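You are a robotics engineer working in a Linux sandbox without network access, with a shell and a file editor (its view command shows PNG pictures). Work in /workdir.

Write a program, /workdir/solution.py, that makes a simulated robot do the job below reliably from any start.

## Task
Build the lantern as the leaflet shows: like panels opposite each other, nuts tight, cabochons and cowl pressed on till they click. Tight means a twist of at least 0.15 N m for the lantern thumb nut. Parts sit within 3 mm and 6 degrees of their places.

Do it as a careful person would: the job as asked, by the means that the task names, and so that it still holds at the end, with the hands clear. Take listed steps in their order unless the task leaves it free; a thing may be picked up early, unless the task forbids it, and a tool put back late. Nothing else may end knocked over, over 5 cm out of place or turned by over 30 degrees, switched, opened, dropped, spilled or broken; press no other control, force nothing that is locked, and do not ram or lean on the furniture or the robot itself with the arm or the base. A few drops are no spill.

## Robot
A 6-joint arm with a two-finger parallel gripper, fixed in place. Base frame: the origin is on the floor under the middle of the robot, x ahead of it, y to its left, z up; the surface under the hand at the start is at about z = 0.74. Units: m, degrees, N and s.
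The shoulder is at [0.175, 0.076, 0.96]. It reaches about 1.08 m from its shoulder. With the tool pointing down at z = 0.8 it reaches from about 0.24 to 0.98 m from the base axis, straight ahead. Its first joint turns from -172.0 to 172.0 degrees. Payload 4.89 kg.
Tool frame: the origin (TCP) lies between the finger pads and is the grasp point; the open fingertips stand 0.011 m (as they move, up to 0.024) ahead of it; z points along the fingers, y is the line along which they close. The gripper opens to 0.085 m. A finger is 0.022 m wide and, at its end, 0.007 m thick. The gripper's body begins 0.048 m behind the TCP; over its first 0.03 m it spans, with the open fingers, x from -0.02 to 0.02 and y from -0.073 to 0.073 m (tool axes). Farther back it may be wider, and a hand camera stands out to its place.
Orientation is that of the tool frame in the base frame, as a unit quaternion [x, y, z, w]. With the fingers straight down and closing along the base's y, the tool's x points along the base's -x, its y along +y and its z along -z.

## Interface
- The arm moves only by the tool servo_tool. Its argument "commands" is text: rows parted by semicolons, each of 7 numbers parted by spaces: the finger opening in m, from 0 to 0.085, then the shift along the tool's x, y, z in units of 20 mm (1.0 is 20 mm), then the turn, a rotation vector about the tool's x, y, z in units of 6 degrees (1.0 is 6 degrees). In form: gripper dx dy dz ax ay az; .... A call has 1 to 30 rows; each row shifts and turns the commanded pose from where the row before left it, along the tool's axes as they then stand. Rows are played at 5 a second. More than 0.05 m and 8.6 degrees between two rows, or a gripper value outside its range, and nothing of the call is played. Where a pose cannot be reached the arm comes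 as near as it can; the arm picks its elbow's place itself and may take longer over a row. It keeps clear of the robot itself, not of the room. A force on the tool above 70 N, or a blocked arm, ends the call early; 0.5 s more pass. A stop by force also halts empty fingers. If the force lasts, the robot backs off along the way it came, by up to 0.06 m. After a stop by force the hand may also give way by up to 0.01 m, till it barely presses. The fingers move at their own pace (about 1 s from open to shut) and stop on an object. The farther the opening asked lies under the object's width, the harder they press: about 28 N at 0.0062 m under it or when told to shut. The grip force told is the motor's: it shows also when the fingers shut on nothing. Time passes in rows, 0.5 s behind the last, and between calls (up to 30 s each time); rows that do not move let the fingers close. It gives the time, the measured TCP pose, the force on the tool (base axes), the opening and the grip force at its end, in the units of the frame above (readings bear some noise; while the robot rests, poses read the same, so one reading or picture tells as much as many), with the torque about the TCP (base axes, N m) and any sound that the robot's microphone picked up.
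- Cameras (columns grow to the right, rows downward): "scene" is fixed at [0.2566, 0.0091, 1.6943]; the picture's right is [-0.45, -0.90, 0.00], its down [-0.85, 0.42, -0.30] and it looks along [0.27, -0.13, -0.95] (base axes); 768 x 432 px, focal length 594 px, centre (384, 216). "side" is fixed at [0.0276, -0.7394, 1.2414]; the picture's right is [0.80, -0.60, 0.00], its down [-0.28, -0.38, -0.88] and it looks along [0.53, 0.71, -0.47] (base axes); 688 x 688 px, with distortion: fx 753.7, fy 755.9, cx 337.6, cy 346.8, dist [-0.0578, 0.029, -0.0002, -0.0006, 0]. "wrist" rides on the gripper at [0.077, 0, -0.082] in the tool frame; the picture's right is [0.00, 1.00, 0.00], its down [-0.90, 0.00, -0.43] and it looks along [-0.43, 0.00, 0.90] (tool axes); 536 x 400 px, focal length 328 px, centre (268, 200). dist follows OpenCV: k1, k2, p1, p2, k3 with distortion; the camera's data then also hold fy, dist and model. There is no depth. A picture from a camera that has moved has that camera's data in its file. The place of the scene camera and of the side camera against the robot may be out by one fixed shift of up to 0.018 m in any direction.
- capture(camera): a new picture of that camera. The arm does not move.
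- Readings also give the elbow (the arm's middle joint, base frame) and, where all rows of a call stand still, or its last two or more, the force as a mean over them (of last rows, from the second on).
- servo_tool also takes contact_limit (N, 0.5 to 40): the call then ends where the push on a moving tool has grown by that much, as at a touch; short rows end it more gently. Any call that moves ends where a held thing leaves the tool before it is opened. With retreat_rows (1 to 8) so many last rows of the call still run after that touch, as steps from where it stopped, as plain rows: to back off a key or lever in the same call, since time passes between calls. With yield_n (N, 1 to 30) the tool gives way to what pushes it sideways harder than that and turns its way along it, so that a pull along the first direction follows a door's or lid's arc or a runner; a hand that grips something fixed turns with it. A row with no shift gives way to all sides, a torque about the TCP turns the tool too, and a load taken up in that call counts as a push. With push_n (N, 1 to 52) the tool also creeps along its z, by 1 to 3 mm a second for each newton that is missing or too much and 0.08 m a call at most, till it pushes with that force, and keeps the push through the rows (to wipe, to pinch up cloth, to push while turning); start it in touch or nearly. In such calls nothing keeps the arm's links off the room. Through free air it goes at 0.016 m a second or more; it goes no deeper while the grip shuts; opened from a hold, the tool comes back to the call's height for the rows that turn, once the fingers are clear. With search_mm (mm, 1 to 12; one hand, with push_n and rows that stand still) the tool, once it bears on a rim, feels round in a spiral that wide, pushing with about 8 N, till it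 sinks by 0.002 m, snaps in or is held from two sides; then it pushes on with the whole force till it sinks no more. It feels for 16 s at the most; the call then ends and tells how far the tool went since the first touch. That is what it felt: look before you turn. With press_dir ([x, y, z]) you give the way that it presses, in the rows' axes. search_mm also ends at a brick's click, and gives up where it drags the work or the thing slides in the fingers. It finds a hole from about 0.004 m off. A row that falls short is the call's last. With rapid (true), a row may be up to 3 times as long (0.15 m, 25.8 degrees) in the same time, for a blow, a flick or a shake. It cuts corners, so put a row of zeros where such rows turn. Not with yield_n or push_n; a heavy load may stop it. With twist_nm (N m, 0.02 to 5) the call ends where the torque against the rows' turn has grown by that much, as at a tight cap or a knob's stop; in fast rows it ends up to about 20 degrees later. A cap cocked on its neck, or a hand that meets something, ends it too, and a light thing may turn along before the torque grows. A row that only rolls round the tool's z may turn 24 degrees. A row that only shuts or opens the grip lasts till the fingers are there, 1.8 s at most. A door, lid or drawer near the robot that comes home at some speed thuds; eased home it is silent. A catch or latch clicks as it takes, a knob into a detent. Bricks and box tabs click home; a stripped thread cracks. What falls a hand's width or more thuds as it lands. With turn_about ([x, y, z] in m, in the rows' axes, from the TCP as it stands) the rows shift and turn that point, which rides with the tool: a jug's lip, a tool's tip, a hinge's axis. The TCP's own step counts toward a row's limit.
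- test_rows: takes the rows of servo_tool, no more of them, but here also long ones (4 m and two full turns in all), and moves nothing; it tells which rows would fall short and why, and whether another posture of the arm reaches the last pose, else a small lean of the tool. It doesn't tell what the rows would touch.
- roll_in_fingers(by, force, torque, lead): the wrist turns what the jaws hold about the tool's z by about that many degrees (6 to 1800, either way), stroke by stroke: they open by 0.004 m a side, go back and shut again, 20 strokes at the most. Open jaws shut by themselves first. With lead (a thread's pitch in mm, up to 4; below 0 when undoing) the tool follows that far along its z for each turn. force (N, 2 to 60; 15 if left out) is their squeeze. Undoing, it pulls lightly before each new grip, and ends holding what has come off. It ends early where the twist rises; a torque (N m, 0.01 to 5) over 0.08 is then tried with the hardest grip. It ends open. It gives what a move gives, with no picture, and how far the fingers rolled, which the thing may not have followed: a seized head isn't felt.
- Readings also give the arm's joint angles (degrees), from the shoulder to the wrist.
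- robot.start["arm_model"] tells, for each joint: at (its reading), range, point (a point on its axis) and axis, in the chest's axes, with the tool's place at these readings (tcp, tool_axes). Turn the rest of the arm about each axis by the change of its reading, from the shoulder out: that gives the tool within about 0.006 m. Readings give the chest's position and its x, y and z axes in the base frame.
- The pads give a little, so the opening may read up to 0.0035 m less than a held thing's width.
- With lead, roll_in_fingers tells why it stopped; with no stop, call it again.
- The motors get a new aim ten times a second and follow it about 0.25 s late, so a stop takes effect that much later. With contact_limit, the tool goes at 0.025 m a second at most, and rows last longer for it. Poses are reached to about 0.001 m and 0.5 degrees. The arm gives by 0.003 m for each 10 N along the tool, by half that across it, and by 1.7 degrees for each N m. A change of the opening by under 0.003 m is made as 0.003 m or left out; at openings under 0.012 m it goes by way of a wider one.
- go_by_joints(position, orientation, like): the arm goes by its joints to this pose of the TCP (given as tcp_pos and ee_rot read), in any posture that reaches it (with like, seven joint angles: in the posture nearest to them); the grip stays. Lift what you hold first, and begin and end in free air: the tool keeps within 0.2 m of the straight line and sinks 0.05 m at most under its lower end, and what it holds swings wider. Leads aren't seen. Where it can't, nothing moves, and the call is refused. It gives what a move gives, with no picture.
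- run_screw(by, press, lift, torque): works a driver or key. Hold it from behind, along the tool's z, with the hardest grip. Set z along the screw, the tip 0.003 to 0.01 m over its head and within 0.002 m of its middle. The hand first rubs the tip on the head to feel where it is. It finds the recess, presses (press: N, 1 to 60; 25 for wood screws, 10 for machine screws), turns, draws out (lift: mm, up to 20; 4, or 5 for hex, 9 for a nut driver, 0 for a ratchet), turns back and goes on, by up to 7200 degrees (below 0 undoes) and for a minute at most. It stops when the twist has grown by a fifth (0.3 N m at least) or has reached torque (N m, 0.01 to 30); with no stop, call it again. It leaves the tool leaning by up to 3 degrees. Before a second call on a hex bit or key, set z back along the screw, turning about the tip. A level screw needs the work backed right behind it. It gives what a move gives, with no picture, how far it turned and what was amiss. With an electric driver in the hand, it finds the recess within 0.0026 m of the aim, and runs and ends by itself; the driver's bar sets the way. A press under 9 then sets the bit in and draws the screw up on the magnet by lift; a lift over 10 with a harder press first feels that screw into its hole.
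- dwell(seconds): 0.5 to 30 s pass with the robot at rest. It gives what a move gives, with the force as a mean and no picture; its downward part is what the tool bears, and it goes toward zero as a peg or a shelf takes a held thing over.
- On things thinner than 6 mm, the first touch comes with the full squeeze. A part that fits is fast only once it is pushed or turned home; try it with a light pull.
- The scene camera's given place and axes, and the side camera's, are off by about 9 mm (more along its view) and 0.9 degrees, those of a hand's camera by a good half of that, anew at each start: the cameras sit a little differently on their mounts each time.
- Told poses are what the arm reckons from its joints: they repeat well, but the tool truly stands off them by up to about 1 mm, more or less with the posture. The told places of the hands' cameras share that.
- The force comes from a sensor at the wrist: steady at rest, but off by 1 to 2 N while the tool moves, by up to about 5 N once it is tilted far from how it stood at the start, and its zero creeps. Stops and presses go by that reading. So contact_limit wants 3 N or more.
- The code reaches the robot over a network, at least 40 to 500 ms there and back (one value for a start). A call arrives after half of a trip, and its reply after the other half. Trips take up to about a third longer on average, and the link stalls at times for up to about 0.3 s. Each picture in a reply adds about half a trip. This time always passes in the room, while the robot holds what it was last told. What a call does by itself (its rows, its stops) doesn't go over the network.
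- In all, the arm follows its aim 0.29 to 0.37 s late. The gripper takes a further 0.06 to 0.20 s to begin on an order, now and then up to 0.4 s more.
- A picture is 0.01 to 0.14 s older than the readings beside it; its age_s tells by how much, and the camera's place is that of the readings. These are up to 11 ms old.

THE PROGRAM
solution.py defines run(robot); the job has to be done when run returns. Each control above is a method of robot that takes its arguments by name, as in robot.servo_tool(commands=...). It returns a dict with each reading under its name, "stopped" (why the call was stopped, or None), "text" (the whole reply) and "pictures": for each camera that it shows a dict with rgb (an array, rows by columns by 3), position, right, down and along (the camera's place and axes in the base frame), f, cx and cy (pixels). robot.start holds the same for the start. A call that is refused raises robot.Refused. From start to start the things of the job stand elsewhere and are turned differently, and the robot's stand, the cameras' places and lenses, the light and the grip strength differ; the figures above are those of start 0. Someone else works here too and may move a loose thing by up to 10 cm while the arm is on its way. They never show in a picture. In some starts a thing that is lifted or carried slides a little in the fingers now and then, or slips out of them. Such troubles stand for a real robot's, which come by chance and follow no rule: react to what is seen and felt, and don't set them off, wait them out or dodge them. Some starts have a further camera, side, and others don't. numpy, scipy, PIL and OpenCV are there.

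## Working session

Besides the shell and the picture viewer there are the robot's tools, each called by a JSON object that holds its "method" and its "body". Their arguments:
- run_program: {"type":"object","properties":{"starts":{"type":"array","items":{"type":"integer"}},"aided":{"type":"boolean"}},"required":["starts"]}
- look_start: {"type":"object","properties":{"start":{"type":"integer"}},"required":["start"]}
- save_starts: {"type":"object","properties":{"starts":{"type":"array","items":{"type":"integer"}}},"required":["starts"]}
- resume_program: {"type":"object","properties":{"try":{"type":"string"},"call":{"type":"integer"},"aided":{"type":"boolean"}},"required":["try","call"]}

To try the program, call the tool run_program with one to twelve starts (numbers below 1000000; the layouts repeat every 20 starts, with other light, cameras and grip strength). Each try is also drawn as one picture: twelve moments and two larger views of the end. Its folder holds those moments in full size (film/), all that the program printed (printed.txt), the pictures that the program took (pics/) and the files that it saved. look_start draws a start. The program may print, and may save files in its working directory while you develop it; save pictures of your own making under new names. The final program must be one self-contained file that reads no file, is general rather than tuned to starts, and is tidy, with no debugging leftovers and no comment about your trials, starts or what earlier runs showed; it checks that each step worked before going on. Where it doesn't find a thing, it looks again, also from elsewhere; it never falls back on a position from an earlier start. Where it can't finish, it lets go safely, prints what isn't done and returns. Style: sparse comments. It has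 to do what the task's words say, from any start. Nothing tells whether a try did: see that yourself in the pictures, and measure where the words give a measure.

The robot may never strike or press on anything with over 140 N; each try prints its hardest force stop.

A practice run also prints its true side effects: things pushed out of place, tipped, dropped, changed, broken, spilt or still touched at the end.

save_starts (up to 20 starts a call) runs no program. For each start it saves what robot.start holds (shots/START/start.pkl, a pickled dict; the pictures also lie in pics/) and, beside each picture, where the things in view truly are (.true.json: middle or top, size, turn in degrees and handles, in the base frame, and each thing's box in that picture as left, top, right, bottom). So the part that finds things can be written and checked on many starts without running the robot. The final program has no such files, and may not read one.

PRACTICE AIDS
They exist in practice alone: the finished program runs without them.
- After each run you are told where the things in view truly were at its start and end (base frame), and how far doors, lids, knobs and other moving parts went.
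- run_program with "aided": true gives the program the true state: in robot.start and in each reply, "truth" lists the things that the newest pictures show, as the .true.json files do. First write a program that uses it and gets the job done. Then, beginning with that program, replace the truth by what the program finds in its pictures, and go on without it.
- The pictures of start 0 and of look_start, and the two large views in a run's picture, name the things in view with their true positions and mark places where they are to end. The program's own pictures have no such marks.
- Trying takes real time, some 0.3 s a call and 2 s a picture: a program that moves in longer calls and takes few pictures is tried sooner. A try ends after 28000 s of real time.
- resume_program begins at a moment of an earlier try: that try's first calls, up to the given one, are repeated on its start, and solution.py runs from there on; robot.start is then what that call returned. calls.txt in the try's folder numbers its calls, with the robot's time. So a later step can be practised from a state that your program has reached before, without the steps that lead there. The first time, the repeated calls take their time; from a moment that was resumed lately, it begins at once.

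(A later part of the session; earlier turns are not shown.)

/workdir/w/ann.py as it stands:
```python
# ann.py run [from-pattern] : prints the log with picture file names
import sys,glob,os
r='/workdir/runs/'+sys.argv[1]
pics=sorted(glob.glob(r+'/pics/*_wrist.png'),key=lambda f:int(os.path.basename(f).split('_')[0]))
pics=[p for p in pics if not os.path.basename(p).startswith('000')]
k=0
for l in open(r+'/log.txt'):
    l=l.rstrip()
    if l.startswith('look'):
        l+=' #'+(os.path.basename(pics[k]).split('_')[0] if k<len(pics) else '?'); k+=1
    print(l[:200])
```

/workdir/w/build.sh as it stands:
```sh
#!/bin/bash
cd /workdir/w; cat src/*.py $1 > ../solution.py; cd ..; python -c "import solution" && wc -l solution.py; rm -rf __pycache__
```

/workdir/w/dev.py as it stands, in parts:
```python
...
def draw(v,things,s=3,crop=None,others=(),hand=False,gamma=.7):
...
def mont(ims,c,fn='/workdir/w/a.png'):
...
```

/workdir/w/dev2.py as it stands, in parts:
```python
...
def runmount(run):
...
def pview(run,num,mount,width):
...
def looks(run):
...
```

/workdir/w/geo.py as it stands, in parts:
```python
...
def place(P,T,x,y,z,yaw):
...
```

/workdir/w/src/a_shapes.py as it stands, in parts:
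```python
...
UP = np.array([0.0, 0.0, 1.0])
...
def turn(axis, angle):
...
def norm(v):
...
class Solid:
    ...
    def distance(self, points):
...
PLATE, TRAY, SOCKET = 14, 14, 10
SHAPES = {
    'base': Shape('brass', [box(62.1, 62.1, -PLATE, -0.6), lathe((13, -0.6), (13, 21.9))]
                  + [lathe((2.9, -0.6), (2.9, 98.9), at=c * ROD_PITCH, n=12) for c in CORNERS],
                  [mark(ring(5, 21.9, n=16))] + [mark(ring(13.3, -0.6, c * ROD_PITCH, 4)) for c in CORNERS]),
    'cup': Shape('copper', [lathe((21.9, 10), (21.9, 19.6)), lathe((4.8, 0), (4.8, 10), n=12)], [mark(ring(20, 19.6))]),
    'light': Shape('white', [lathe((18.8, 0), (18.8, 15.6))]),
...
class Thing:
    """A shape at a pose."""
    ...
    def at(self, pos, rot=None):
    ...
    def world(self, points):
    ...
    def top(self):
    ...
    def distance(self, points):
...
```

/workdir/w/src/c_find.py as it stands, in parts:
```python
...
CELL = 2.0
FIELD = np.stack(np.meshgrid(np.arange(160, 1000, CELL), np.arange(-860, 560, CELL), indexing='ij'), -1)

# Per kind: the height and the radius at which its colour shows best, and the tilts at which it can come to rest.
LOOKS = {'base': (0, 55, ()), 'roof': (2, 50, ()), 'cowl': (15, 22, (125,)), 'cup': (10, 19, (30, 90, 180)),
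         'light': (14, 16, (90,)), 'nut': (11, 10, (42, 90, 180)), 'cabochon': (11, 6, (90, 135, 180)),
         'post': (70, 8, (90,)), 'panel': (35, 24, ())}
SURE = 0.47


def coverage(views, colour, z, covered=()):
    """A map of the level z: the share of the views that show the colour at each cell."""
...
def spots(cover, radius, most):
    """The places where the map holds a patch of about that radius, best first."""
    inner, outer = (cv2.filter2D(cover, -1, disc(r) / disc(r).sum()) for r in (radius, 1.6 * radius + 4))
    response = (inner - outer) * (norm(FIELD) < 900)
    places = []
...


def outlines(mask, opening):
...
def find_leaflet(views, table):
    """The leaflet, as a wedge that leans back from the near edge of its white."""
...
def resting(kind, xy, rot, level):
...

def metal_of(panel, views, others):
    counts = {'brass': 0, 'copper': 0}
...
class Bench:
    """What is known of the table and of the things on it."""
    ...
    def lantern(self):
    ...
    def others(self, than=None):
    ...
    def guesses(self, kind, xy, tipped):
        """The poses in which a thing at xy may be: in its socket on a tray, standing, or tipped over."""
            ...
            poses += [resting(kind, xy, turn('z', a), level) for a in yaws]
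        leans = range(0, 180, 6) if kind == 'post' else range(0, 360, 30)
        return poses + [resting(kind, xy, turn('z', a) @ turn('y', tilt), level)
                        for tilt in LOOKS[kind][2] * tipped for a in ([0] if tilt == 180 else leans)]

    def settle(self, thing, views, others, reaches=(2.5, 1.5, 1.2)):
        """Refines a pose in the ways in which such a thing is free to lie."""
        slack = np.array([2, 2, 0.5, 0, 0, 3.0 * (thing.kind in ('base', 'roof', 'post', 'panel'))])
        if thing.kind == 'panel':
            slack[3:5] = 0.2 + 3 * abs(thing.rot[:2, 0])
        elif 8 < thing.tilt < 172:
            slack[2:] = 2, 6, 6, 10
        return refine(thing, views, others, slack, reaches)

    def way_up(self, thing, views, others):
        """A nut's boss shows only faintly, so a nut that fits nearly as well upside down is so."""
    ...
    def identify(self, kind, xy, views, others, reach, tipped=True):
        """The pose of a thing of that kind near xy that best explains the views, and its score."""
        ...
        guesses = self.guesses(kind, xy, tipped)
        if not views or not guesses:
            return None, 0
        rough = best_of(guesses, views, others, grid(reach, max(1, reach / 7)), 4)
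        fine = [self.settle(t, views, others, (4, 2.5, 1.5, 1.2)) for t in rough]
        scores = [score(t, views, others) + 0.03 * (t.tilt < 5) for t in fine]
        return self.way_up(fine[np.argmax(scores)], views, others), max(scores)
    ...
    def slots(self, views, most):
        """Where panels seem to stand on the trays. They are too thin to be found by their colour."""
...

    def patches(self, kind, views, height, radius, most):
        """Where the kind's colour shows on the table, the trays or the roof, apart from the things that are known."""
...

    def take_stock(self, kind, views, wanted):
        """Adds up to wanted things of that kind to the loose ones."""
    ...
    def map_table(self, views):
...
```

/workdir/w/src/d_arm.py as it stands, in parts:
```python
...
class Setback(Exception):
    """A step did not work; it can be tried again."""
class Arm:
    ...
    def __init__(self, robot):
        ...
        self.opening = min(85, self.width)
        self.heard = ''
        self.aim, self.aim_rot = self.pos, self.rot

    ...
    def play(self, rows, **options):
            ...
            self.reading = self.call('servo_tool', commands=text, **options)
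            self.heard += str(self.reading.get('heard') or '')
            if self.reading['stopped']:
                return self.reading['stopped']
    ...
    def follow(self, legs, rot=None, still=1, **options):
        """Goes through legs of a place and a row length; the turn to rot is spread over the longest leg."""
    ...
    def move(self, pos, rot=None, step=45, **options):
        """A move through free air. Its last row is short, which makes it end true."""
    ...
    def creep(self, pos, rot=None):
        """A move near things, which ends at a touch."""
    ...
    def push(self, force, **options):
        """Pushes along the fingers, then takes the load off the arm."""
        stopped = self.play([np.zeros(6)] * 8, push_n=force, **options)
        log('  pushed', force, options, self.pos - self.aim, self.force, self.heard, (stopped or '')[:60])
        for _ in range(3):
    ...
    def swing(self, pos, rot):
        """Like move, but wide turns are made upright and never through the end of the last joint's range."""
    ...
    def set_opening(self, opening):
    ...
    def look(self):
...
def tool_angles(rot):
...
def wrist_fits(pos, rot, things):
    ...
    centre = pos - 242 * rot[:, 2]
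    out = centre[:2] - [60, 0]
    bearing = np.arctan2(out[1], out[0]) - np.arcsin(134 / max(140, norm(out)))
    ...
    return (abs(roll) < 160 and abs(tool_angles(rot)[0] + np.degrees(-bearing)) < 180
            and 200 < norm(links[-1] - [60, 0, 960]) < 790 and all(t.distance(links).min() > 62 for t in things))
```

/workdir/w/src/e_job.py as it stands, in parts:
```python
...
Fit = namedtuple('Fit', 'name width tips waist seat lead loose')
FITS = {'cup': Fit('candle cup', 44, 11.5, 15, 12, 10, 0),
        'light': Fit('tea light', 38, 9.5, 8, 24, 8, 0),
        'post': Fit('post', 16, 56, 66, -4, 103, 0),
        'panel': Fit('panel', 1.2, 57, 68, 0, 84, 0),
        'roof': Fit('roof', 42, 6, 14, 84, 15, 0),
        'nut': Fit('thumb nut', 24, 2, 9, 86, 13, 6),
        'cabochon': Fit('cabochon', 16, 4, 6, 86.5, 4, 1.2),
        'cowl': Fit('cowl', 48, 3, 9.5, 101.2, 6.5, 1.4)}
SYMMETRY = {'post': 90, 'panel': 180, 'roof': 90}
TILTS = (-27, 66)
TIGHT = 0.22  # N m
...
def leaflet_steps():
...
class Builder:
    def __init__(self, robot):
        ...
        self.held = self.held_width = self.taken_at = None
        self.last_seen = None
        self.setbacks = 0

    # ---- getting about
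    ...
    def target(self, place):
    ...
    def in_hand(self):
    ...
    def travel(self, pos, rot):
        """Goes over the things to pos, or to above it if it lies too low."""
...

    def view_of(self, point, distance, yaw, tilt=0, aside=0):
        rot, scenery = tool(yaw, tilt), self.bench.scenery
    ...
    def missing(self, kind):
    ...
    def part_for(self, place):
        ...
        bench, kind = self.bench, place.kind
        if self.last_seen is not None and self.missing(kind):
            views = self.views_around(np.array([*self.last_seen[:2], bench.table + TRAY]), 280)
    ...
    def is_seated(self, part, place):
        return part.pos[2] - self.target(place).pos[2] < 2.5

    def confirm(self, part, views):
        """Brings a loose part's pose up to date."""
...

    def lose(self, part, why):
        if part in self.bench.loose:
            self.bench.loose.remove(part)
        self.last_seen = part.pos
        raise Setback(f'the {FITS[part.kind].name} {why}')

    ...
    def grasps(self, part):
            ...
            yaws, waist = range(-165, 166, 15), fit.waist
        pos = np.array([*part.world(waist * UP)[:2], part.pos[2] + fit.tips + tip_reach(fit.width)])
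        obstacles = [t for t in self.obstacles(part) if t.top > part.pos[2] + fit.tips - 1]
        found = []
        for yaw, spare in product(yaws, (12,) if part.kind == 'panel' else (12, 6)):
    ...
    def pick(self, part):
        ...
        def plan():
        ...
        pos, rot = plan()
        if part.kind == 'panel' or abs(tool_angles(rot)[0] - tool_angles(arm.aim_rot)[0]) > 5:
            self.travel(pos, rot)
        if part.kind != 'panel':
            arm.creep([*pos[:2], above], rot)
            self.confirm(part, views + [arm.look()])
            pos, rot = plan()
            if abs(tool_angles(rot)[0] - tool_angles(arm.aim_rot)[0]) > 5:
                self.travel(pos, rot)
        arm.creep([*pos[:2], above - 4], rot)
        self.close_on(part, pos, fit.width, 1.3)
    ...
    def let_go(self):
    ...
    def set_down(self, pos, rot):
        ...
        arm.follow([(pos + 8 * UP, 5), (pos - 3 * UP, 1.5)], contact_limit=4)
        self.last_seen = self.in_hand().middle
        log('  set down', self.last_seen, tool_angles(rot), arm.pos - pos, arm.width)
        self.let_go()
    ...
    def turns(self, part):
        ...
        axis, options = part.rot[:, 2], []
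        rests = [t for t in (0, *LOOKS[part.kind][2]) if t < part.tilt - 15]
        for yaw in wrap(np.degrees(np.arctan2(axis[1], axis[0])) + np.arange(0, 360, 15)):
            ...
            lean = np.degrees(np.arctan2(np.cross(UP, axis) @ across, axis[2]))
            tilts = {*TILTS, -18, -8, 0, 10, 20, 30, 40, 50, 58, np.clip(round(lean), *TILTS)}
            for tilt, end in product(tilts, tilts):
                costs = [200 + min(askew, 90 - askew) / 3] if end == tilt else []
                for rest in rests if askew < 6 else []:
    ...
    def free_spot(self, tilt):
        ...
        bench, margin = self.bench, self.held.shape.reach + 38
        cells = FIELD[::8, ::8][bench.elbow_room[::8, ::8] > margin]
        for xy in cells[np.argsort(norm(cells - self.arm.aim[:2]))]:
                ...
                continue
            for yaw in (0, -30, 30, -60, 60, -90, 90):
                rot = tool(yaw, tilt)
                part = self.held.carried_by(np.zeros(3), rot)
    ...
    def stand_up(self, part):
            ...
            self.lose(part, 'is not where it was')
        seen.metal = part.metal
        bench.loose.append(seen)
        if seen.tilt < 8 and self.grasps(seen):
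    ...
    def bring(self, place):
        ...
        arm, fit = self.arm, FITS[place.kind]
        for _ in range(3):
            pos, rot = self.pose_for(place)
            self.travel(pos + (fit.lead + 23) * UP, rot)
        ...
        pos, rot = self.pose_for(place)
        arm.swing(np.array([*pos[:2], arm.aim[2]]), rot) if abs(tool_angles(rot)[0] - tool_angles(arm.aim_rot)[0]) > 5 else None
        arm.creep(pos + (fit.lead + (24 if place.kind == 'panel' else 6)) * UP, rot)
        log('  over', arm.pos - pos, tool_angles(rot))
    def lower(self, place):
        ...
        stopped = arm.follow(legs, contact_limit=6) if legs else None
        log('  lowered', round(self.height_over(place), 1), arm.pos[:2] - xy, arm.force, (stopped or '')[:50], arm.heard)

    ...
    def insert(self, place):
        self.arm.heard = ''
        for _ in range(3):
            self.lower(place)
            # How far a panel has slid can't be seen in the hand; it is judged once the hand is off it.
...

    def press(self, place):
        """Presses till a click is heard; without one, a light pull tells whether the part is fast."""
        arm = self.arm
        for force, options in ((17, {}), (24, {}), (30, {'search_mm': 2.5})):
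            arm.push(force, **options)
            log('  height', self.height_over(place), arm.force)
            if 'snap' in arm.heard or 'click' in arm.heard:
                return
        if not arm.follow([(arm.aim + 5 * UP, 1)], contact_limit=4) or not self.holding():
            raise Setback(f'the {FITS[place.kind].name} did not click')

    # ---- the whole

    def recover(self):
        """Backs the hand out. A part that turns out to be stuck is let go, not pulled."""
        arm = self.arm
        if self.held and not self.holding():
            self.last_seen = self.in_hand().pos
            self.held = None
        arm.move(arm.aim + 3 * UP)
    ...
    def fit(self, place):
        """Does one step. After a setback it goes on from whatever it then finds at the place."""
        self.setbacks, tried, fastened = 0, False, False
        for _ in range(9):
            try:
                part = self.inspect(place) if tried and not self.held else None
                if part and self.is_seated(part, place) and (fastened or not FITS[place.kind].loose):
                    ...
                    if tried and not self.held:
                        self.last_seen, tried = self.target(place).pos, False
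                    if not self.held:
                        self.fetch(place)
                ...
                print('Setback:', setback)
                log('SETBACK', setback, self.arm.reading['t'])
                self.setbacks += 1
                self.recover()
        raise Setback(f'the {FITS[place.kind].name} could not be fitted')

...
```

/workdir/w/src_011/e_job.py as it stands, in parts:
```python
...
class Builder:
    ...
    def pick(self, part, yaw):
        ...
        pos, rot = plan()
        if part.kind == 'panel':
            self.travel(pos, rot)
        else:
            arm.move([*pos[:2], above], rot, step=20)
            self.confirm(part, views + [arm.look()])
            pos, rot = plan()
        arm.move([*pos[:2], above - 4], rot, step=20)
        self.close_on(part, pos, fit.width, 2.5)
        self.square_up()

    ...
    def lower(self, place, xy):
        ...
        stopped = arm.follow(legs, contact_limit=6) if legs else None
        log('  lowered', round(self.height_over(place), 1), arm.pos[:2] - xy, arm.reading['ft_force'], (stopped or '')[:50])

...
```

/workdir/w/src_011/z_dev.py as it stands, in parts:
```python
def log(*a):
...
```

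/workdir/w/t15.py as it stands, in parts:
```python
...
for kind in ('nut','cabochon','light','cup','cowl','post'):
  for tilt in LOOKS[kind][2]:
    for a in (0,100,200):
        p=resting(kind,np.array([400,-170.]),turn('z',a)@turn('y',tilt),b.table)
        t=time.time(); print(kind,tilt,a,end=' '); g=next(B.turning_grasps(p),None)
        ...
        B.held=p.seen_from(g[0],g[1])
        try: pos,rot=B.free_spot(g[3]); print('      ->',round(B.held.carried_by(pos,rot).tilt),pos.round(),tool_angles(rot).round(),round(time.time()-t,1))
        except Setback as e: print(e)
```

```bash
cd /workdir/w; python ann.py 015_start34 | grep -B6 -A22 "SETBACK the panel" | cut -c1-150; python ann.py 015_start25 | grep -B4 -A8 "SETBACK" | cut -c1-150;  python ann.py 014_start15 | grep -B4 -A8 "SETBACK" | cut -c1-150; grep -h "confirm" ../runs/01[45]*/log.txt | awk '{k=$2; v=$NF; if(!(k in m)||v<m[k]&&v>0.2) m[k]=v; if (v<0.5) print}' | cut -c1-120 | head -40
```

```text
look 84.7 #254
  lantern [ 694.07 -203.25  753.08] 85.51 [-0.16  0.23] 0.05 0.6
  in place 2.5 0.51 0.5
look 12.9 #256
look 12.9 #259
  confirm panel [ 649.03 -196.52  755.49] [-0.18  3.21 -0.09] 0.0 -4.3 0.33
SETBACK the panel is not where it was 490.4
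look 60.0 #263
  lantern [ 694.08 -202.95  753.08] 85.64 [0.  0.3] 0.13 0.64
  in place 1.0 0.54 0.52
== panel 496.5
look 12.9 #266
look 12.9 #268
  confirm panel [638.23 118.36 743.3 ] [0.19 0.3  0.27] 1.7 -0.9 0.61
  at grasp [ 0.32  0.34 -0.59] [-90.81  -0.24] 13.2
  held [-0.34  0.   80.7 ] 1.1 31.4
look 1.1 #277
  lantern [ 694.38 -203.64  753.08] 85.43 [ 0.31 -0.69] -0.21 0.64
  over [ -0.87  -0.12 107.82] [-94.57   0.  ]
  lowered 0.3 [ 0.27 -0.26] [-1.3  1.1  3.6]
look 60.0 #286
  lantern [ 693.97 -203.7   753.08] 85.31 [-0.41 -0.06] -0.13 0.66
  in place -1.0 0.27 0.26
look 84.7 #288
look 84.7 #290
look 84.7 #292
  lantern [ 694.23 -203.41  753.08] 85.43 [0.26 0.29] 0.12 0.58
  in place 2.0 0.6 0.58
== roof 553.8
  confirm nut [ 477.44 -263.05  754.13] [-0.12  0.09  0.03] 0.0 0.0 0.6
  way up 0.23
look 36.4 #281
  confirm nut [ 477.64 -263.    754.18] [0.13 0.   0.02] 0.0 0.0 -0.0
SETBACK the thumb nut is not where it was 469.8
look 85.3 #286
look 85.3 #288
look 85.3 #290
  way up 0.26
  found nut [ 524.72 -319.49  753.7 ] 0 0.74 50
look 35.7 #293
  confirm nut [ 411.47 -262.85  754.3 ] [-0.27  0.5   0.03] 0.0 0.0 0.64
  way up 0.26
look 28.3 #396
  confirm cabochon [ 407.24 -407.65  754.27] [0.01 0.26 0.01] 0.0 0.0 0.69
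look 28.3 #398
  confirm cabochon [ 407.42 -407.37  754.29] [0.17 0.28 0.02] 0.0 0.0 0.0
SETBACK the cabochon is not where it was 1281.5
look 85.2 #403
look 85.2 #405
look 85.2 #407
  found cabochon [ 480.69 -397.23  754.33] 0 0.78 75
look 27.6 #409
  confirm cabochon [ 480.34 -397.6   754.33] [-0.35 -0.37  0.  ] 0.0 0.0 0.69
look 27.6 #411
  confirm cabochon [ 480.48 -397.19  754.37] [0.14 0.41 0.03] 0.0 0.0 0.69
  confirm nut [ 427.32 -317.65  753.32] [ 0.1  -0.08  0.06] 0.0 0.0 0.48
  confirm cabochon [ 407.42 -407.37  754.29] [0.17 0.28 0.02] 0.0 0.0 0.0
  confirm nut [ 362.78 -213.59  754.38] [-0.11  0.11 -0.04] 0.0 0.0 0.46
  confirm nut [ 477.64 -263.    754.18] [0.13 0.   0.02] 0.0 0.0 -0.0
  confirm nut [ 577.69 -372.82  754.43] [0.16 0.13 0.15] 0.0 0.0 0.49
  confirm panel [ 649.03 -196.52  755.49] [-0.18  3.21 -0.09] 0.0 -4.3 0.33
  confirm nut [ 593.28 -364.66  752.58] [-0.21 -0.26  0.  ] 0.0 0.0 0.49
  confirm post [674.46 514.45 739.7 ] [0.8 3.2 0. ] 0.0 -22.0 0.0
  confirm post [671.47 415.12 743.7 ] [ 1.6 -3.2  0. ] 0.0 -11.4 0.0
  confirm post [676.96 511.91 739.68] [ 2.4 -0.8  0. ] 0.0 -4.0 0.0
```

```bash
cd /workdir/w; export OMP_NUM_THREADS=1 OPENBLAS_NUM_THREADS=1; cp -r src src_015
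python - <<'E'
import re
def sub(f,a,b):
    s=open('src/'+f).read(); assert s.count(a)==1,(f,a,s.count(a)); open('src/'+f,'w').write(s.replace(a,b))
sub('c_find.py',"* (norm(FIELD) < 900)","* IN_REACH")
sub('c_find.py',"""indexing='ij'), -1)
""","""indexing='ij'), -1)
SHOULDER = np.array([60.0, 0.0, 960.0])
IN_REACH = norm(FIELD - SHOULDER[:2]) < 1000
""")
sub('d_arm.py',"out = centre[:2] - [60, 0]","out = (centre - SHOULDER)[:2]")
sub('d_arm.py',"norm(links[-1] - [60, 0, 960])","norm(links[-1] - SHOULDER)")
sub('e_job.py',"Fit('cabochon', 16, 4, 6, 86.5, 4, 1.2)","Fit('cabochon', 16, 5.5, 7, 86.5, 4, 1.4)")
sub('e_job.py',"TILTS = (-27, 66)","TILTS = (-55, 66)")
sub('e_job.py',"""        return part.pos[2] - self.target(place).pos[2] < 2.5
""","""        return part.pos[2] - self.target(place).pos[2] < (4 if part.kind == 'panel' else 2.5)
""")
sub('e_job.py',"""        pos = np.array([*part.world(waist * UP)[:2], part.pos[2] + fit.tips + tip_reach(fit.width)])
        obstacles = [t for t in self.obstacles(part) if t.top > part.pos[2] + fit.tips - 1]
""","""        tips = max([part.pos[2] + fit.tips] + [t.top + 1.6 for t in self.bench.trays if t.distance(part.pos[None])[0] < 2])
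        pos = np.array([*part.world(waist * UP)[:2], tips + tip_reach(fit.width)])
        obstacles = [t for t in self.obstacles(part) if t.top > tips - 1]
""")
s=open('src/e_job.py').read()
a=s.index("    def press(self, place):"); b=s.index("    # ---- the whole")
s=s[:a]+'''    def press(self, place):
        """Presses the part in the grip and, if it doesn't click so, with the shut fingertips on its top."""
        arm, part = self.arm, self.in_hand()
        arm.push(17)
        if arm.clicked:
            return
        self.let_go()
        touch = np.array([*part.pos[:2], part.top + tip_reach(0)])
        arm.move(touch + 7 * UP)
        arm.set_opening(0)
        arm.follow([(touch - 4 * UP, 1.5)], contact_limit=5)
        for force in (15, 21, 30):
            arm.push(force)
            if arm.clicked:
                return
        raise Setback(f'the {FITS[place.kind].name} did not click')

'''+s[b:]
open('src/e_job.py','w').write(s)
sub('e_job.py',"""        self.arm.heard = ''
        for _ in range(3):
            self.lower(place)""","""        for _ in range(3):
            self.lower(place)""")
sub('e_job.py',"""        self.setbacks, tried, fastened = 0, False, False
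        for _ in range(9):
            try:
""","""        self.setbacks, self.arm.clicked = 0, False
        tried = fastened = upset = False
        for _ in range(9):
            try:
                if upset:
                    self.recover()
                    upset = False
""")
sub('e_job.py',"""                log('SETBACK', setback, self.arm.reading['t'])
                self.setbacks += 1
                self.recover()
""","""                log('SETBACK', setback, self.arm.reading['t'], self.arm.pos, self.arm.width)
                self.setbacks += 1
                upset = True
""")
sub('e_job.py',", (stopped or '')[:50], arm.heard)",", (stopped or '')[:50])")
sub('d_arm.py',"        self.heard = ''\n","        self.clicked = False\n")
sub('d_arm.py',"""            self.heard += str(self.reading.get('heard') or '')
""","""            heard = str(self.reading.get('heard'))
            self.clicked |= 'snap' in heard or 'click' in heard
            log('  heard', heard) if heard != 'None' else 0
""")
sub('d_arm.py',"self.force, self.heard, (stopped","self.force, 'snap' * self.clicked, (stopped")
sub('e_job.py',"""        arm.swing(np.array([*pos[:2], arm.aim[2]]), rot) if abs(tool_angles(rot)[0] - tool_angles(arm.aim_rot)[0]) > 5 else None
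""","""        self.face(pos, rot)
""")
sub('e_job.py',"""    def view_of(self, point""","""    def face(self, pos, rot):
        \"\"\"Makes the turn to rot over the things, unless it is slight.\"\"\"
        if abs(tool_angles(rot)[0] - tool_angles(self.arm.aim_rot)[0]) > 5:
            self.travel(pos, rot)

    def view_of(self, point""")
sub('e_job.py',"""        if part.kind == 'panel' or abs(tool_angles(rot)[0] - tool_angles(arm.aim_rot)[0]) > 5:
            self.travel(pos, rot)
        if part.kind != 'panel':
            arm.creep([*pos[:2], above], rot)
            self.confirm(part, views + [arm.look()])
            pos, rot = plan()
            if abs(tool_angles(rot)[0] - tool_angles(arm.aim_rot)[0]) > 5:
                self.travel(pos, rot)
""","""        if part.kind == 'panel':
            self.travel(pos, rot)
        else:
            self.face(pos, rot)
            arm.creep([*pos[:2], above], rot)
            self.confirm(part, views + [arm.look()])
            pos, rot = plan()
            self.face(pos, rot)
""")
E
grep -n "heard" ../runs/016_start34/log.txt | head -3; grep -n "def bring" -A18 src/e_job.py
```

```text
474:    def bring(self, place):
475-        """Brings the held part to just over its place."""
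476-        arm, fit = self.arm, FITS[place.kind]
477-        for _ in range(3):
478-            pos, rot = self.pose_for(place)
479-            self.travel(pos + (fit.lead + 23) * UP, rot)
480-            view = arm.look()
481-            self.check_hold(view)
482-            if self.track_lantern([view], [self.in_hand()]):
483-                break
484-            self.find_lantern()
485-        pos, rot = self.pose_for(place)
486-        self.face(pos, rot)
487-        arm.creep(pos + (fit.lead + (24 if place.kind == 'panel' else 6)) * UP, rot)
488-        log('  over', arm.pos - pos, tool_angles(rot))
489-
490-    def lower(self, place):
491-        """Lowers the held part till it touches, slowly where it goes in and where it comes to rest."""
492-        arm, fit = self.arm, FITS[place.kind]
```

```bash
cd /workdir/w; export OMP_NUM_THREADS=1 OPENBLAS_NUM_THREADS=1
python - <<'E'
def sub(f,a,b):
    s=open('src/'+f).read(); assert s.count(a)==1,(f,a,s.count(a)); open('src/'+f,'w').write(s.replace(a,b))
sub('c_find.py',"""        leans = range(0, 180, 6) if kind == 'post' else range(0, 360, 30)
        return poses + [resting(kind, xy, turn('z', a) @ turn('y', tilt), level)
                        for tilt in LOOKS[kind][2] * tipped for a in ([0] if tilt == 180 else leans)]
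""","""        if tipped and kind in TALL:
            return poses + [resting(kind, xy, turn('z', a) @ turn('x', tilt), self.table + z)
                            for a in range(0, 360, 8) for tilt in range(10, 91, 8) for z in (0, TRAY)]
        return poses + [resting(kind, xy, turn('z', a) @ turn('x', tilt), level)
                        for tilt in LOOKS[kind][2] * tipped for a in range(0, 360, 360 if tilt == 180 else 30)]
""")
sub('c_find.py',"SURE = 0.47\n","TALL = ('post', 'panel')\nSURE = 0.47\n")
sub('c_find.py',"'panel': (35, 24, ())}","'panel': (35, 24, (90,))}")
sub('c_find.py',"""        if thing.kind == 'panel':
            slack[3:5] = 0.2 + 3 * abs(thing.rot[:2, 0])
        elif 8 < thing.tilt < 172:
            slack[2:] = 2, 6, 6, 10
""","""        if 8 < thing.tilt < 172:
            slack[2:] = 3, 6, 6, 10
        elif thing.kind == 'panel':
            slack[3:5] = 0.2 + 3 * abs(thing.rot[:2, 0])
""")
s=open('src/c_find.py').read()
a=s.index("    def patches(self"); b=s.index("    def take_stock")
s=s[:a]+'''    def covers(self, kind, views, heights):
        """A map of where the kind's colour shows at any of the heights over the table, apart from known things."""
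        colour = SHAPES[kind].colour
        known = [t for t in self.others() + self.scenery
                 if t.kind not in ('tray', 'base', 'roof') or colour in (t.shape.colour, 'metal') and t.kind != 'tray']
        return np.max([coverage(views, colour, self.table + z, known) for z in heights], axis=0) * IN_REACH

    def patches(self, kind, views, most):
        """Where things of the kind seem to be on the table, the trays or the roof."""
        height, radius, _ = LOOKS[kind]
        places = spots(self.covers(kind, views, (height, height + TRAY)), radius, most)
        for roof in (t for t in self.lantern() if t.kind == 'roof'):
            on_top = [t for t in self.lantern() if t.top > roof.pos[2] + 8 and t.kind not in ('base', 'roof')]
            cover = coverage(views, SHAPES[kind].colour, roof.pos[2] + height, on_top)
            places += spots(cover * (norm(FIELD - roof.pos[:2]) < 75), radius, 3)
        return places

    def toppled(self, kind, views):
        """The middles of the patches that a tall part would make, however it lies or leans."""
        boxes = [cv2.minAreaRect(o) for o in outlines(self.covers(kind, views, range(2, 70, 8)) > 0.75, 2)]
        return [np.array(middle) for middle, size, _ in boxes if 25 < max(size) < 150][:4]

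    def sightings(self, kind, views, wanted):
        """Rounds of poses and scores; toppled posts and panels are looked for only if too few stand."""
        places = self.slots(views, 2 * wanted + 3) if kind == 'panel' else self.patches(kind, views, 2 * wanted + 3)
        yield [self.identify(kind, xy, views, self.others(), max(7, LOOKS[kind][1] / 4), kind not in TALL)
               for xy in places]
        if kind in TALL:
            yield [self.identify(kind, xy, views, self.others(), 18) for xy in self.toppled(kind, views)]

'''+s[b:]
open('src/c_find.py','w').write(s)
sub('c_find.py',"(inner - outer) * IN_REACH","inner - outer")
E
cat > t17.py <<'E'
exec(open('/workdir/w/dev2.py').read())
run='015_start36'
mount,base=runmount(run)
B=Builder.__new__(Builder); B.bench=b=Bench(); B.steps=leaflet_steps(); B.held=None; B.setbacks=0
L=dict(looks(run))
vs=[pview(run,n,mount,w) for n,w in looks(run)[:12]]
b.base=base; b.table=base.pos[2]-14; b.scenery=find_leaflet(vs,b.table); b.map_table(vs)
b.take_stock('panel',vs,4)
b.fitted=B.steps[:2]+B.steps[2:5]
for ns in (['255','257','259'],['195','198','200','202'],['206','208','210','212','214','216','218'],['222','224','226','228','230','232','234']):
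    V=[pview(run,n,mount,L[n]) for n in ns]
    t=time.time(); print(b.toppled('post',V)); b.take_stock('post',V,1); print(time.time()-t)
    for p in [t for t in b.loose if t.kind=='post']:
        print(p.middle,p.rot[:,2]); b.loose.remove(p)
        if ns[0]=='255': mont([draw(v,[p],3,(p.middle,80)) for v in V],3)
E
python t17.py
```

```text
  found panel [479.72  69.94 743.36] 2 0.81 99
  found panel [480.09 -43.7  743.28] 2 0.8 114
  found panel [550.76 -43.46 743.65] 2 0.79 70
  found panel [549.78  70.64 743.5 ] 2 0.73 70
[array([668.,  49.]), array([ 654.63, -142.5 ])]
  found post [710.35  39.   746.24] 71 0.41 99
26.64512276649475
[array([671.01,  41.11]), array([662.84, 422.21])]
  found post [654.93 409.29 756.34] 17 0.63 567
22.468682765960693
[665.18 417.6  798.31] [0.23 0.19 0.95]
[array([671.,  40.])]
  found post [709.46  39.76 745.58] 66 0.61 197
17.83330488204956
[669.27  40.79 763.46] [-0.91  0.02  0.41]
[array([669.01,  40.81]), array([661.71, 511.37]), array([ 301., -311.])]
  found post [671.87 509.14 739.7 ] 0 0.69 658
20.66026997566223
[671.87 509.14 783.7 ] [0. 0. 1.]
```

View /workdir/w/a.png

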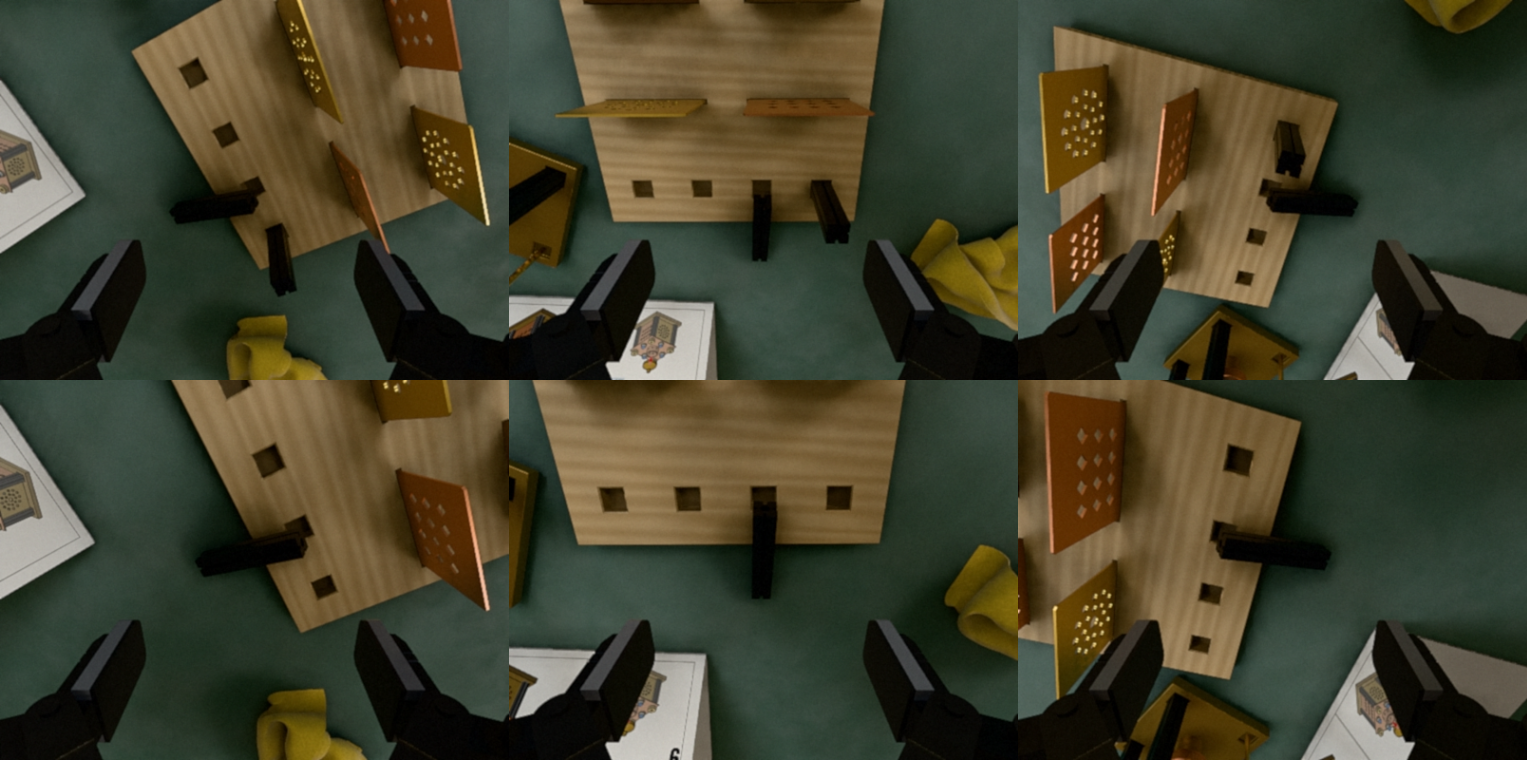

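```bash
cd /workdir/w; export OMP_NUM_THREADS=1 OPENBLAS_NUM_THREADS=1; cat > t18.py <<'E'
exec(open('/workdir/w/t17.py').read().split("for ns in")[0])
V=[pview(run,n,mount,L[n]) for n in ['255','257','259']]
oth=b.others()
p=Thing('post',[709.46,39.76,745.58],turn('z',-91)@turn('x',66))
p=refine(p,V,oth,[3,3,3,6,6,6],(6,4,2.5,1.5,1.2)); print(p.pos,p.middle,p.tilt,p.bottom,score(p,V,oth),scan(p,V,oth,np.zeros((1,3))))
xy=np.array([668.,49.])
g=b.guesses('post',xy,True)
r=best_of(g,V,oth,grid(18,18/7),6)
for q in r:
    s=refine(q,V,oth,[3,3,3,6,6,6],(8,6,4,2.5,1.5,1.2))
    print(q.middle,round(q.tilt),score(q,V,oth).round(2),s.middle,round(s.tilt),score(s,V,oth).round(2))
mont([draw(v,[p],3,(p.middle,80)) for v in V],3,'/workdir/w/b.png')
E
python t18.py
```

```text
  found panel [479.72  69.94 743.36] 2 0.81 99
  found panel [480.09 -43.7  743.28] 2 0.8 114
  found panel [550.76 -43.46 743.65] 2 0.79 70
  found panel [549.78  70.64 743.5 ] 2 0.73 70
[709.96  39.2  745.87] [669.48  40.75 763.06] 67.00526381665414 738.3604479461267 0.5962059763172141 (array([0.6]), array([0.99]), 431)
[668.    38.71 759.51] 74 0.34 [667.92  40.73 763.57] 69 0.52
[670.57  41.29 759.51] 74 0.32 [669.51  40.75 762.97] 67 0.6
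[668.    41.29 747.69] 90 0.35 [663.52  40.85 752.21] 86 0.36
[662.86  41.29 753.74] 82 0.36 [663.3   40.89 752.73] 86 0.36
[670.57  41.29 764.89] 66 0.31 [669.48  40.75 763.1 ] 67 0.59
[662.86  41.29 767.74] 82 0.31 [663.18  40.99 765.67] 68 0.45
```

View /workdir/w/b.png

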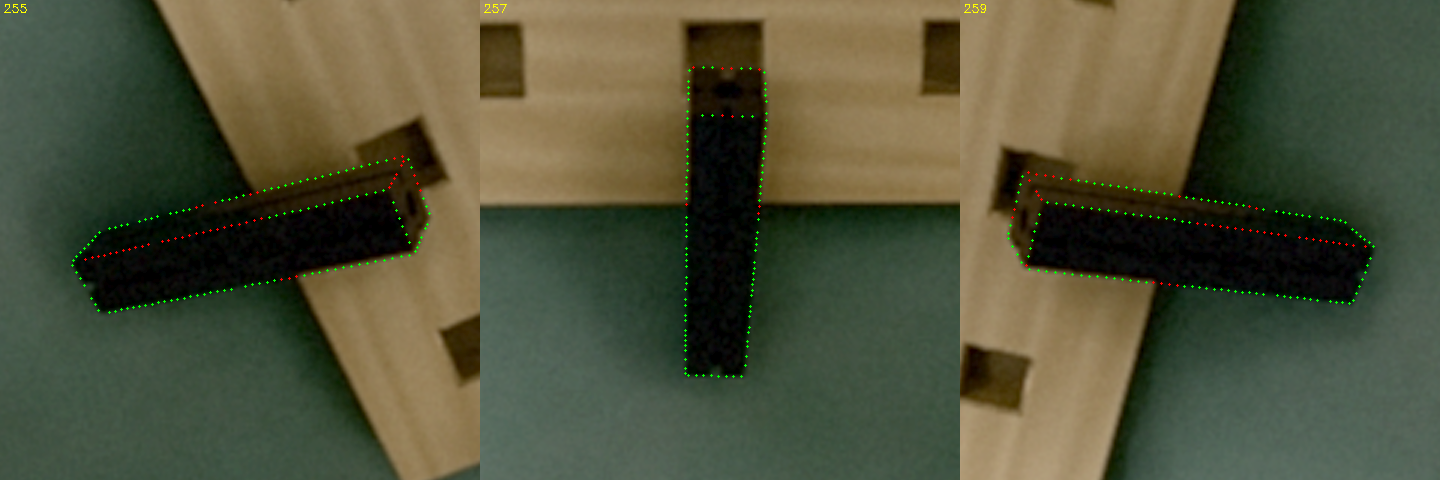

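```bash
cd /workdir/w; export OMP_NUM_THREADS=1 OPENBLAS_NUM_THREADS=1
cat > sub.py <<'E'
def sub(f,a,b):
    s=open('src/'+f).read(); assert s.count(a)==1,(f,a,s.count(a)); open('src/'+f,'w').write(s.replace(a,b))
def between(f,a,b,new):
    s=open('src/'+f).read(); i=s.index(a); j=s.index(b,i); open('src/'+f,'w').write(s[:i]+new+s[j:])
E
python - <<'E'
from sub import *
sub('c_find.py',"""        if not views or not guesses:
            return None, 0
        rough = best_of(guesses, views, others, grid(reach, max(1, reach / 7)), 4)
        fine = [self.settle(t, views, others, (4, 2.5, 1.5, 1.2)) for t in rough]
""","""        # Many things are black, so one view of a post is not enough.
        if len(views) <= (kind == 'post') or not guesses:
            return None, 0
        wide = tipped and kind in TALL
        rough = best_of(guesses, views, others, grid(reach, max(1, reach / 7)), 10 if wide else 4)
        fine = [self.settle(t, views, others, (8, 6, 4, 2.5, 1.5, 1.2)[0 if wide else 2:]) for t in rough]
""")
sub('c_find.py',"def metal_of(panel",'''def foot_towards(part, point):
    """A toppled post or panel looks alike at both ends; its foot is taken to be the end nearer to point."""
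    other = part.at(2 * part.middle - part.pos, part.rot @ turn('x', 180))
    return other if part.kind in TALL and part.tilt > 50 and norm(other.pos - point) < norm(part.pos - point) else part


def metal_of(panel''')
sub('e_job.py',"""        self.last_seen = None
        self.setbacks = 0
""","""        self.last_seen, self.astray = np.zeros(3), False
        self.setbacks = 0
""")
sub('e_job.py',"if self.last_seen is not None and self.missing(kind):","if self.astray and self.missing(kind):")
sub('e_job.py',"""        self.last_seen = None
        for shift""","""        self.astray = False
        for shift""")
sub('e_job.py',"""        self.last_seen = part.pos
        raise""","""        self.miss(part)
        raise""")
sub('e_job.py',"""    def lose(self, part, why):
        if part in self.bench.loose:
            self.bench.loose.remove(part)
        self.miss(part)
""","""    def miss(self, part):
        \"\"\"Notes that the part has to be looked for again, around where it was.\"\"\"
        if part in self.bench.loose:
            self.bench.loose.remove(part)
        self.last_seen, self.astray = part.pos, True

    def lose(self, part, why):
        self.miss(part)
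""")
sub('e_job.py',"""        self.last_seen = self.in_hand().middle
""","""        self.miss(self.in_hand())
""")
sub('e_job.py',"""            self.last_seen = self.in_hand().pos
""","""            self.miss(self.in_hand())
""")
sub('e_job.py',"""                        self.last_seen, tried = self.target(place).pos, False
""","""                        self.miss(self.target(place))
                        tried = False
""")
sub('e_job.py',"""        seen.metal = part.metal
""","""        seen = foot_towards(seen, self.last_seen)
        seen.metal = part.metal
""")
sub('e_job.py',"if t < part.tilt - 15]","if t == 0 or t < part.tilt - 15]")
sub('e_job.py',"""            tilts = {*TILTS, -18, -8, 0, 10, 20, 30, 40, 50, 58, np.clip(round(lean), *TILTS)}
            for tilt, end in product(tilts, tilts):
""","""            tilts = {*range(-54, 64, 9), TILTS[1], np.clip(round(lean), *TILTS)}
            ends = {*tilts, *np.clip([round(tilt - lean) for tilt in tilts], *TILTS)}
            for tilt, end in product(tilts, ends):
""")
between('e_job.py',"            for yaw in (0, -30, 30, -60, 60, -90, 90):","                rot = tool(yaw, tilt)","            for yaw in yaws:\n")
sub('e_job.py',"""        cells = FIELD[::8, ::8]""","""        # A part that stays tipped is best taken again with its head towards the robot.
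        yaws = sorted(range(-150, 151, 30), key=lambda yaw: abs(yaw) / 200 + (tool(yaw, tilt) @ self.held.rot)[0, 2])[:7]
        cells = FIELD[::8, ::8]""")
E
sed -i "s/turn('z',a)@turn('y',tilt)/turn('z',a)@turn('y',tilt)/; s/for tilt in LOOKS\[kind\]\[2\]:/for tilt in LOOKS[kind][2]+((113,20) if kind=='post' else ()):/; s/round(B.held.carried_by(pos,rot).tilt),/round(B.held.carried_by(pos,rot).tilt),B.held.carried_by(pos,rot).rot[:2,2].round(1),/" t15.py
./build.sh; time python t15.py | paste - -; python t17.py
```

```text
1501 solution.py
nut 42 0   turning 42 0.0 0 -42 [-6.5  0.   5. ] 24	      -> 0 [-0.  0.] [ 412. -163.  768.] [ 60. -42.] 0.1
nut 42 100   turning 42 -80.0 -42 0 [-3.5  0.   7. ] 24	      -> 0 [-0.  0.] [ 419. -154.  767.] [30.  0.] 0.0
nut 42 200   turning 42 20.0 -18 24 [3.5 0.  5. ] 24	      -> 0 [0. 0.] [ 416. -161.  768.] [-90.  24.] 0.0
nut 90 0   turning 90 0.0 0 -45 [-6.5  0.   7. ] 24	      -> 45 [ 0.4 -0.6] [ 429. -215.  769.] [-60. -45.] 0.3
nut 90 100   turning 90 -80.0 -36 54 [3.5 0.  2. ] 24	      -> 0 [-0.  0.] [ 384. -156.  765.] [90. 54.] 0.1
nut 90 200   turning 90 20.0 -18 66 [6.5 0.  5. ] 24	      -> 6 [ 0.  -0.1] [ 368. -173.  764.] [90. 66.] 0.1
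nut 180 0   turning 180 45.0 54 -36 [6.5 0.  0.5] 24	      -> 90 [0. 1.] [ 416. -173.  768.] [ 90. -36.] 0.1
nut 180 100   turning 180 55.0 54 -36 [6.5 0.  0.5] 24	      -> 90 [0. 1.] [ 416. -173.  768.] [ 90. -36.] 0.1
nut 180 200   turning 180 50.0 54 -36 [6.5 0.  0.5] 24	      -> 90 [0. 1.] [ 416. -173.  768.] [ 90. -36.] 0.1
cabochon 90 0   turning 90 0.0 0 0 [0. 0. 5.] 16	      -> 90 [-0.9 -0.5] [ 416. -156.  768.] [-150.    0.] 0.1
cabochon 90 100   turning 90 -80.0 -18 66 [6.5 0.  0.5] 16	      -> 6 [-0.  -0.1] [ 368. -169.  764.] [90. 66.] 0.1
cabochon 90 200   turning 90 20.0 -18 66 [6.5 0.  0.5] 16	      -> 6 [ 0.  -0.1] [ 368. -169.  764.] [90. 66.] 0.1
cabochon 135 0   turning 135 0.0 0 -45 [-6.5  0.   2. ] 16	      -> 90 [ 0.5 -0.9] [ 426. -210.  769.] [-60. -45.] 0.1
cabochon 135 100   turning 135 -80.0 -45 0 [-6.5  0.   3.5] 16	      -> 90 [-0.5  0.9] [ 419. -162.  769.] [-60.   0.] 0.1
cabochon 135 200   turning 135 20.0 -18 27 [0. 0. 2.] 16	      -> 90 [-0.  1.] [ 416. -167.  768.] [-90.  27.] 0.0
cabochon 180 0   turning 180 30.0 -18 66 [3.5 0.  0.5] 16	      -> 96 [-0. -1.] [ 368. -167.  762.] [90. 66.] 0.2
cabochon 180 100   turning 180 25.0 -18 66 [3.5 0.  0.5] 16	      -> 96 [-0. -1.] [ 368. -167.  762.] [90. 66.] 0.2
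cabochon 180 200   turning 180 20.0 -18 66 [3.5 0.  0.5] 16	      -> 96 [-0. -1.] [ 368. -167.  762.] [90. 66.] 0.2
light 90 0   turning 90 0.0 0 0 [ 0.  0. 10.] 37	      -> 90 [-0.5 -0.9] [ 416. -172.  772.] [-120.    0.] 0.3
light 90 100   turning 90 -80.0 -45 45 [6.5 0.  3.5] 37	      -> 0 [-0.  0.] [ 384. -163.  767.] [90. 45.] 0.0
light 90 200   turning 90 20.0 -18 66 [ 6.5  0.  10. ] 37	      -> 6 [ 0.  -0.1] [ 368. -163.  762.] [90. 66.] 0.0
cup 30 0   turning 30 0.0 0 0 [ 0.  0. 10.] 44	      -> 30 [-0.2 -0.4] [ 415. -174.  768.] [-120.    0.] 0.1
cup 30 100   turning 30 -80.0 -30 0 [ 0.  0. 10.] 44	      -> 0 [-0.  0.] [ 416. -172.  767.] [-0.  0.] 0.0
cup 30 200   turning 30 20.0 0 0 [ 0.  0. 10.] 44	      -> 30 [-0.5 -0. ] [ 413. -172.  768.] [-0.  0.] 0.0
cup 90 0   turning 90 0.0 18 -45 [-6.5  0.  10. ] 44	      -> 27 [ 0.  -0.5] [ 368. -202.  769.] [-90. -45.] 0.1
cup 90 100   turning 90 -80.0 -27 35 [ 3.5  0.  10. ] 44	      -> 28 [0.  0.5] [ 416. -174.  768.] [-90.  35.] 0.0
cup 90 200   turning 90 20.0 -18 45 [ 3.5  0.  10. ] 44	      -> 27 [ 0.  -0.5] [ 384. -168.  767.] [90. 45.] 0.1
cup 180 0   turning 180 30.0 -27 63 [-6.5  0.   0.5] 44	      -> 90 [-0. -1.] [ 384. -155.  766.] [90. 63.] 0.0
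cup 180 100   turning 180 40.0 -36 54 [-6.5  0.   0.5] 44	      -> 90 [-0. -1.] [ 384. -156.  770.] [90. 54.] 0.1
cup 180 200   turning 180 35.0 -36 54 [-6.5  0.   0.5] 44	      -> 90 [-0. -1.] [ 384. -156.  770.] [90. 54.] 0.1
cowl 125 0   turning 125 0.0 0 0 [ 0.  0. 10.] 47	      -> 125 [ 0.  -0.8] [ 416. -164.  774.] [-90.   0.] 0.1
cowl 125 100   turning 125 -80.0 -45 66 [3.5 0.  7. ] 47	      -> 14 [-0.  -0.2] [ 368. -174.  763.] [90. 66.] 0.1
cowl 125 200   turning 125 20.0 0 0 [ 0.  0. 10.] 47	      -> 125 [-0.8 -0. ] [ 424. -172.  774.] [-0.  0.] 0.0
post 90 0   turning 90 0.0 0 0 [0. 0. 5.] 16	      -> 90 [-0.5 -0.9] [ 405. -207.  768.] [-120.    0.] 0.1
post 90 100   turning 90 -80.0 -45 45 [-6.5  0.   2. ] 16	      -> 0 [-0.  0.] [ 384. -168.  818.] [90. 45.] 0.0
post 90 200   turning 90 20.0 0 0 [0. 0. 5.] 16	      -> 90 [-1. -0.] [ 394. -188.  768.] [-0.  0.] 0.0
post 113 0   turning 113 0.0 0 0 [ 0.  0. 10.] 16	      -> 113 [-0.5 -0.8] [ 406. -206.  771.] [-120.    0.] 0.1
post 113 100   turning 113 100.0 63 -50 [ 0.  0. 10.] 16	      -> 0 [0. 0.] [ 410. -198.  816.] [ 60. -50.] 0.0
post 113 200   turning 113 20.0 36 59 [6.5 0.  5. ] 16	      -> 90 [ 0. -1.] [ 384. -197.  764.] [90. 59.] 0.0
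post 20 0   turning 20 0.0 0 -20 [ 0.  0. 10.] 16	      -> 0 [0. 0.] [ 411. -188.  820.] [ -0. -20.] 0.0
post 20 100   turning 20 -65.0 -18 1 [ 0.  0. 10.] 27	      -> 5 [-0.   0.1] [ 416. -188.  821.] [-0.  1.] 0.0
post 20 200   turning 20 5.0 -9 10 [ 0.  0. 10.] 27	      -> 5 [-0.  -0.1] [ 418. -188.  821.] [-0. 10.] 0.0
  found panel [479.72  69.94 743.36] 2 0.81 99
  found panel [480.09 -43.7  743.28] 2 0.8 114
  found panel [550.76 -43.46 743.65] 2 0.79 70
  found panel [549.78  70.64 743.5 ] 2 0.73 70
[array([668.,  49.]), array([ 654.63, -142.5 ])]
  found post [710.03  39.2  745.88] 67 0.6 197
25.07935857772827
[669.52  40.76 762.98] [-0.92  0.04  0.39]
[array([671.01,  41.11]), array([662.84, 422.21])]
  found post [709.36  39.65 744.79] 65 0.55 197
17.242182731628418
[669.47  40.66 763.33] [-0.91  0.02  0.42]
[array([671.,  40.])]
  found post [709.46  39.86 745.64] 66 0.61 197
17.809034824371338
[669.22  40.8  763.4 ] [-0.91  0.02  0.4 ]
[array([669.01,  40.81]), array([661.71, 511.37]), array([ 301., -311.])]
  found post [709.83  39.67 744.76] 65 0.56 197
16.264695644378662
[669.89  40.93 763.18] [-0.91  0.03  0.42]
real	0m10.082s
user	0m9.804s
sys	0m0.215s
```

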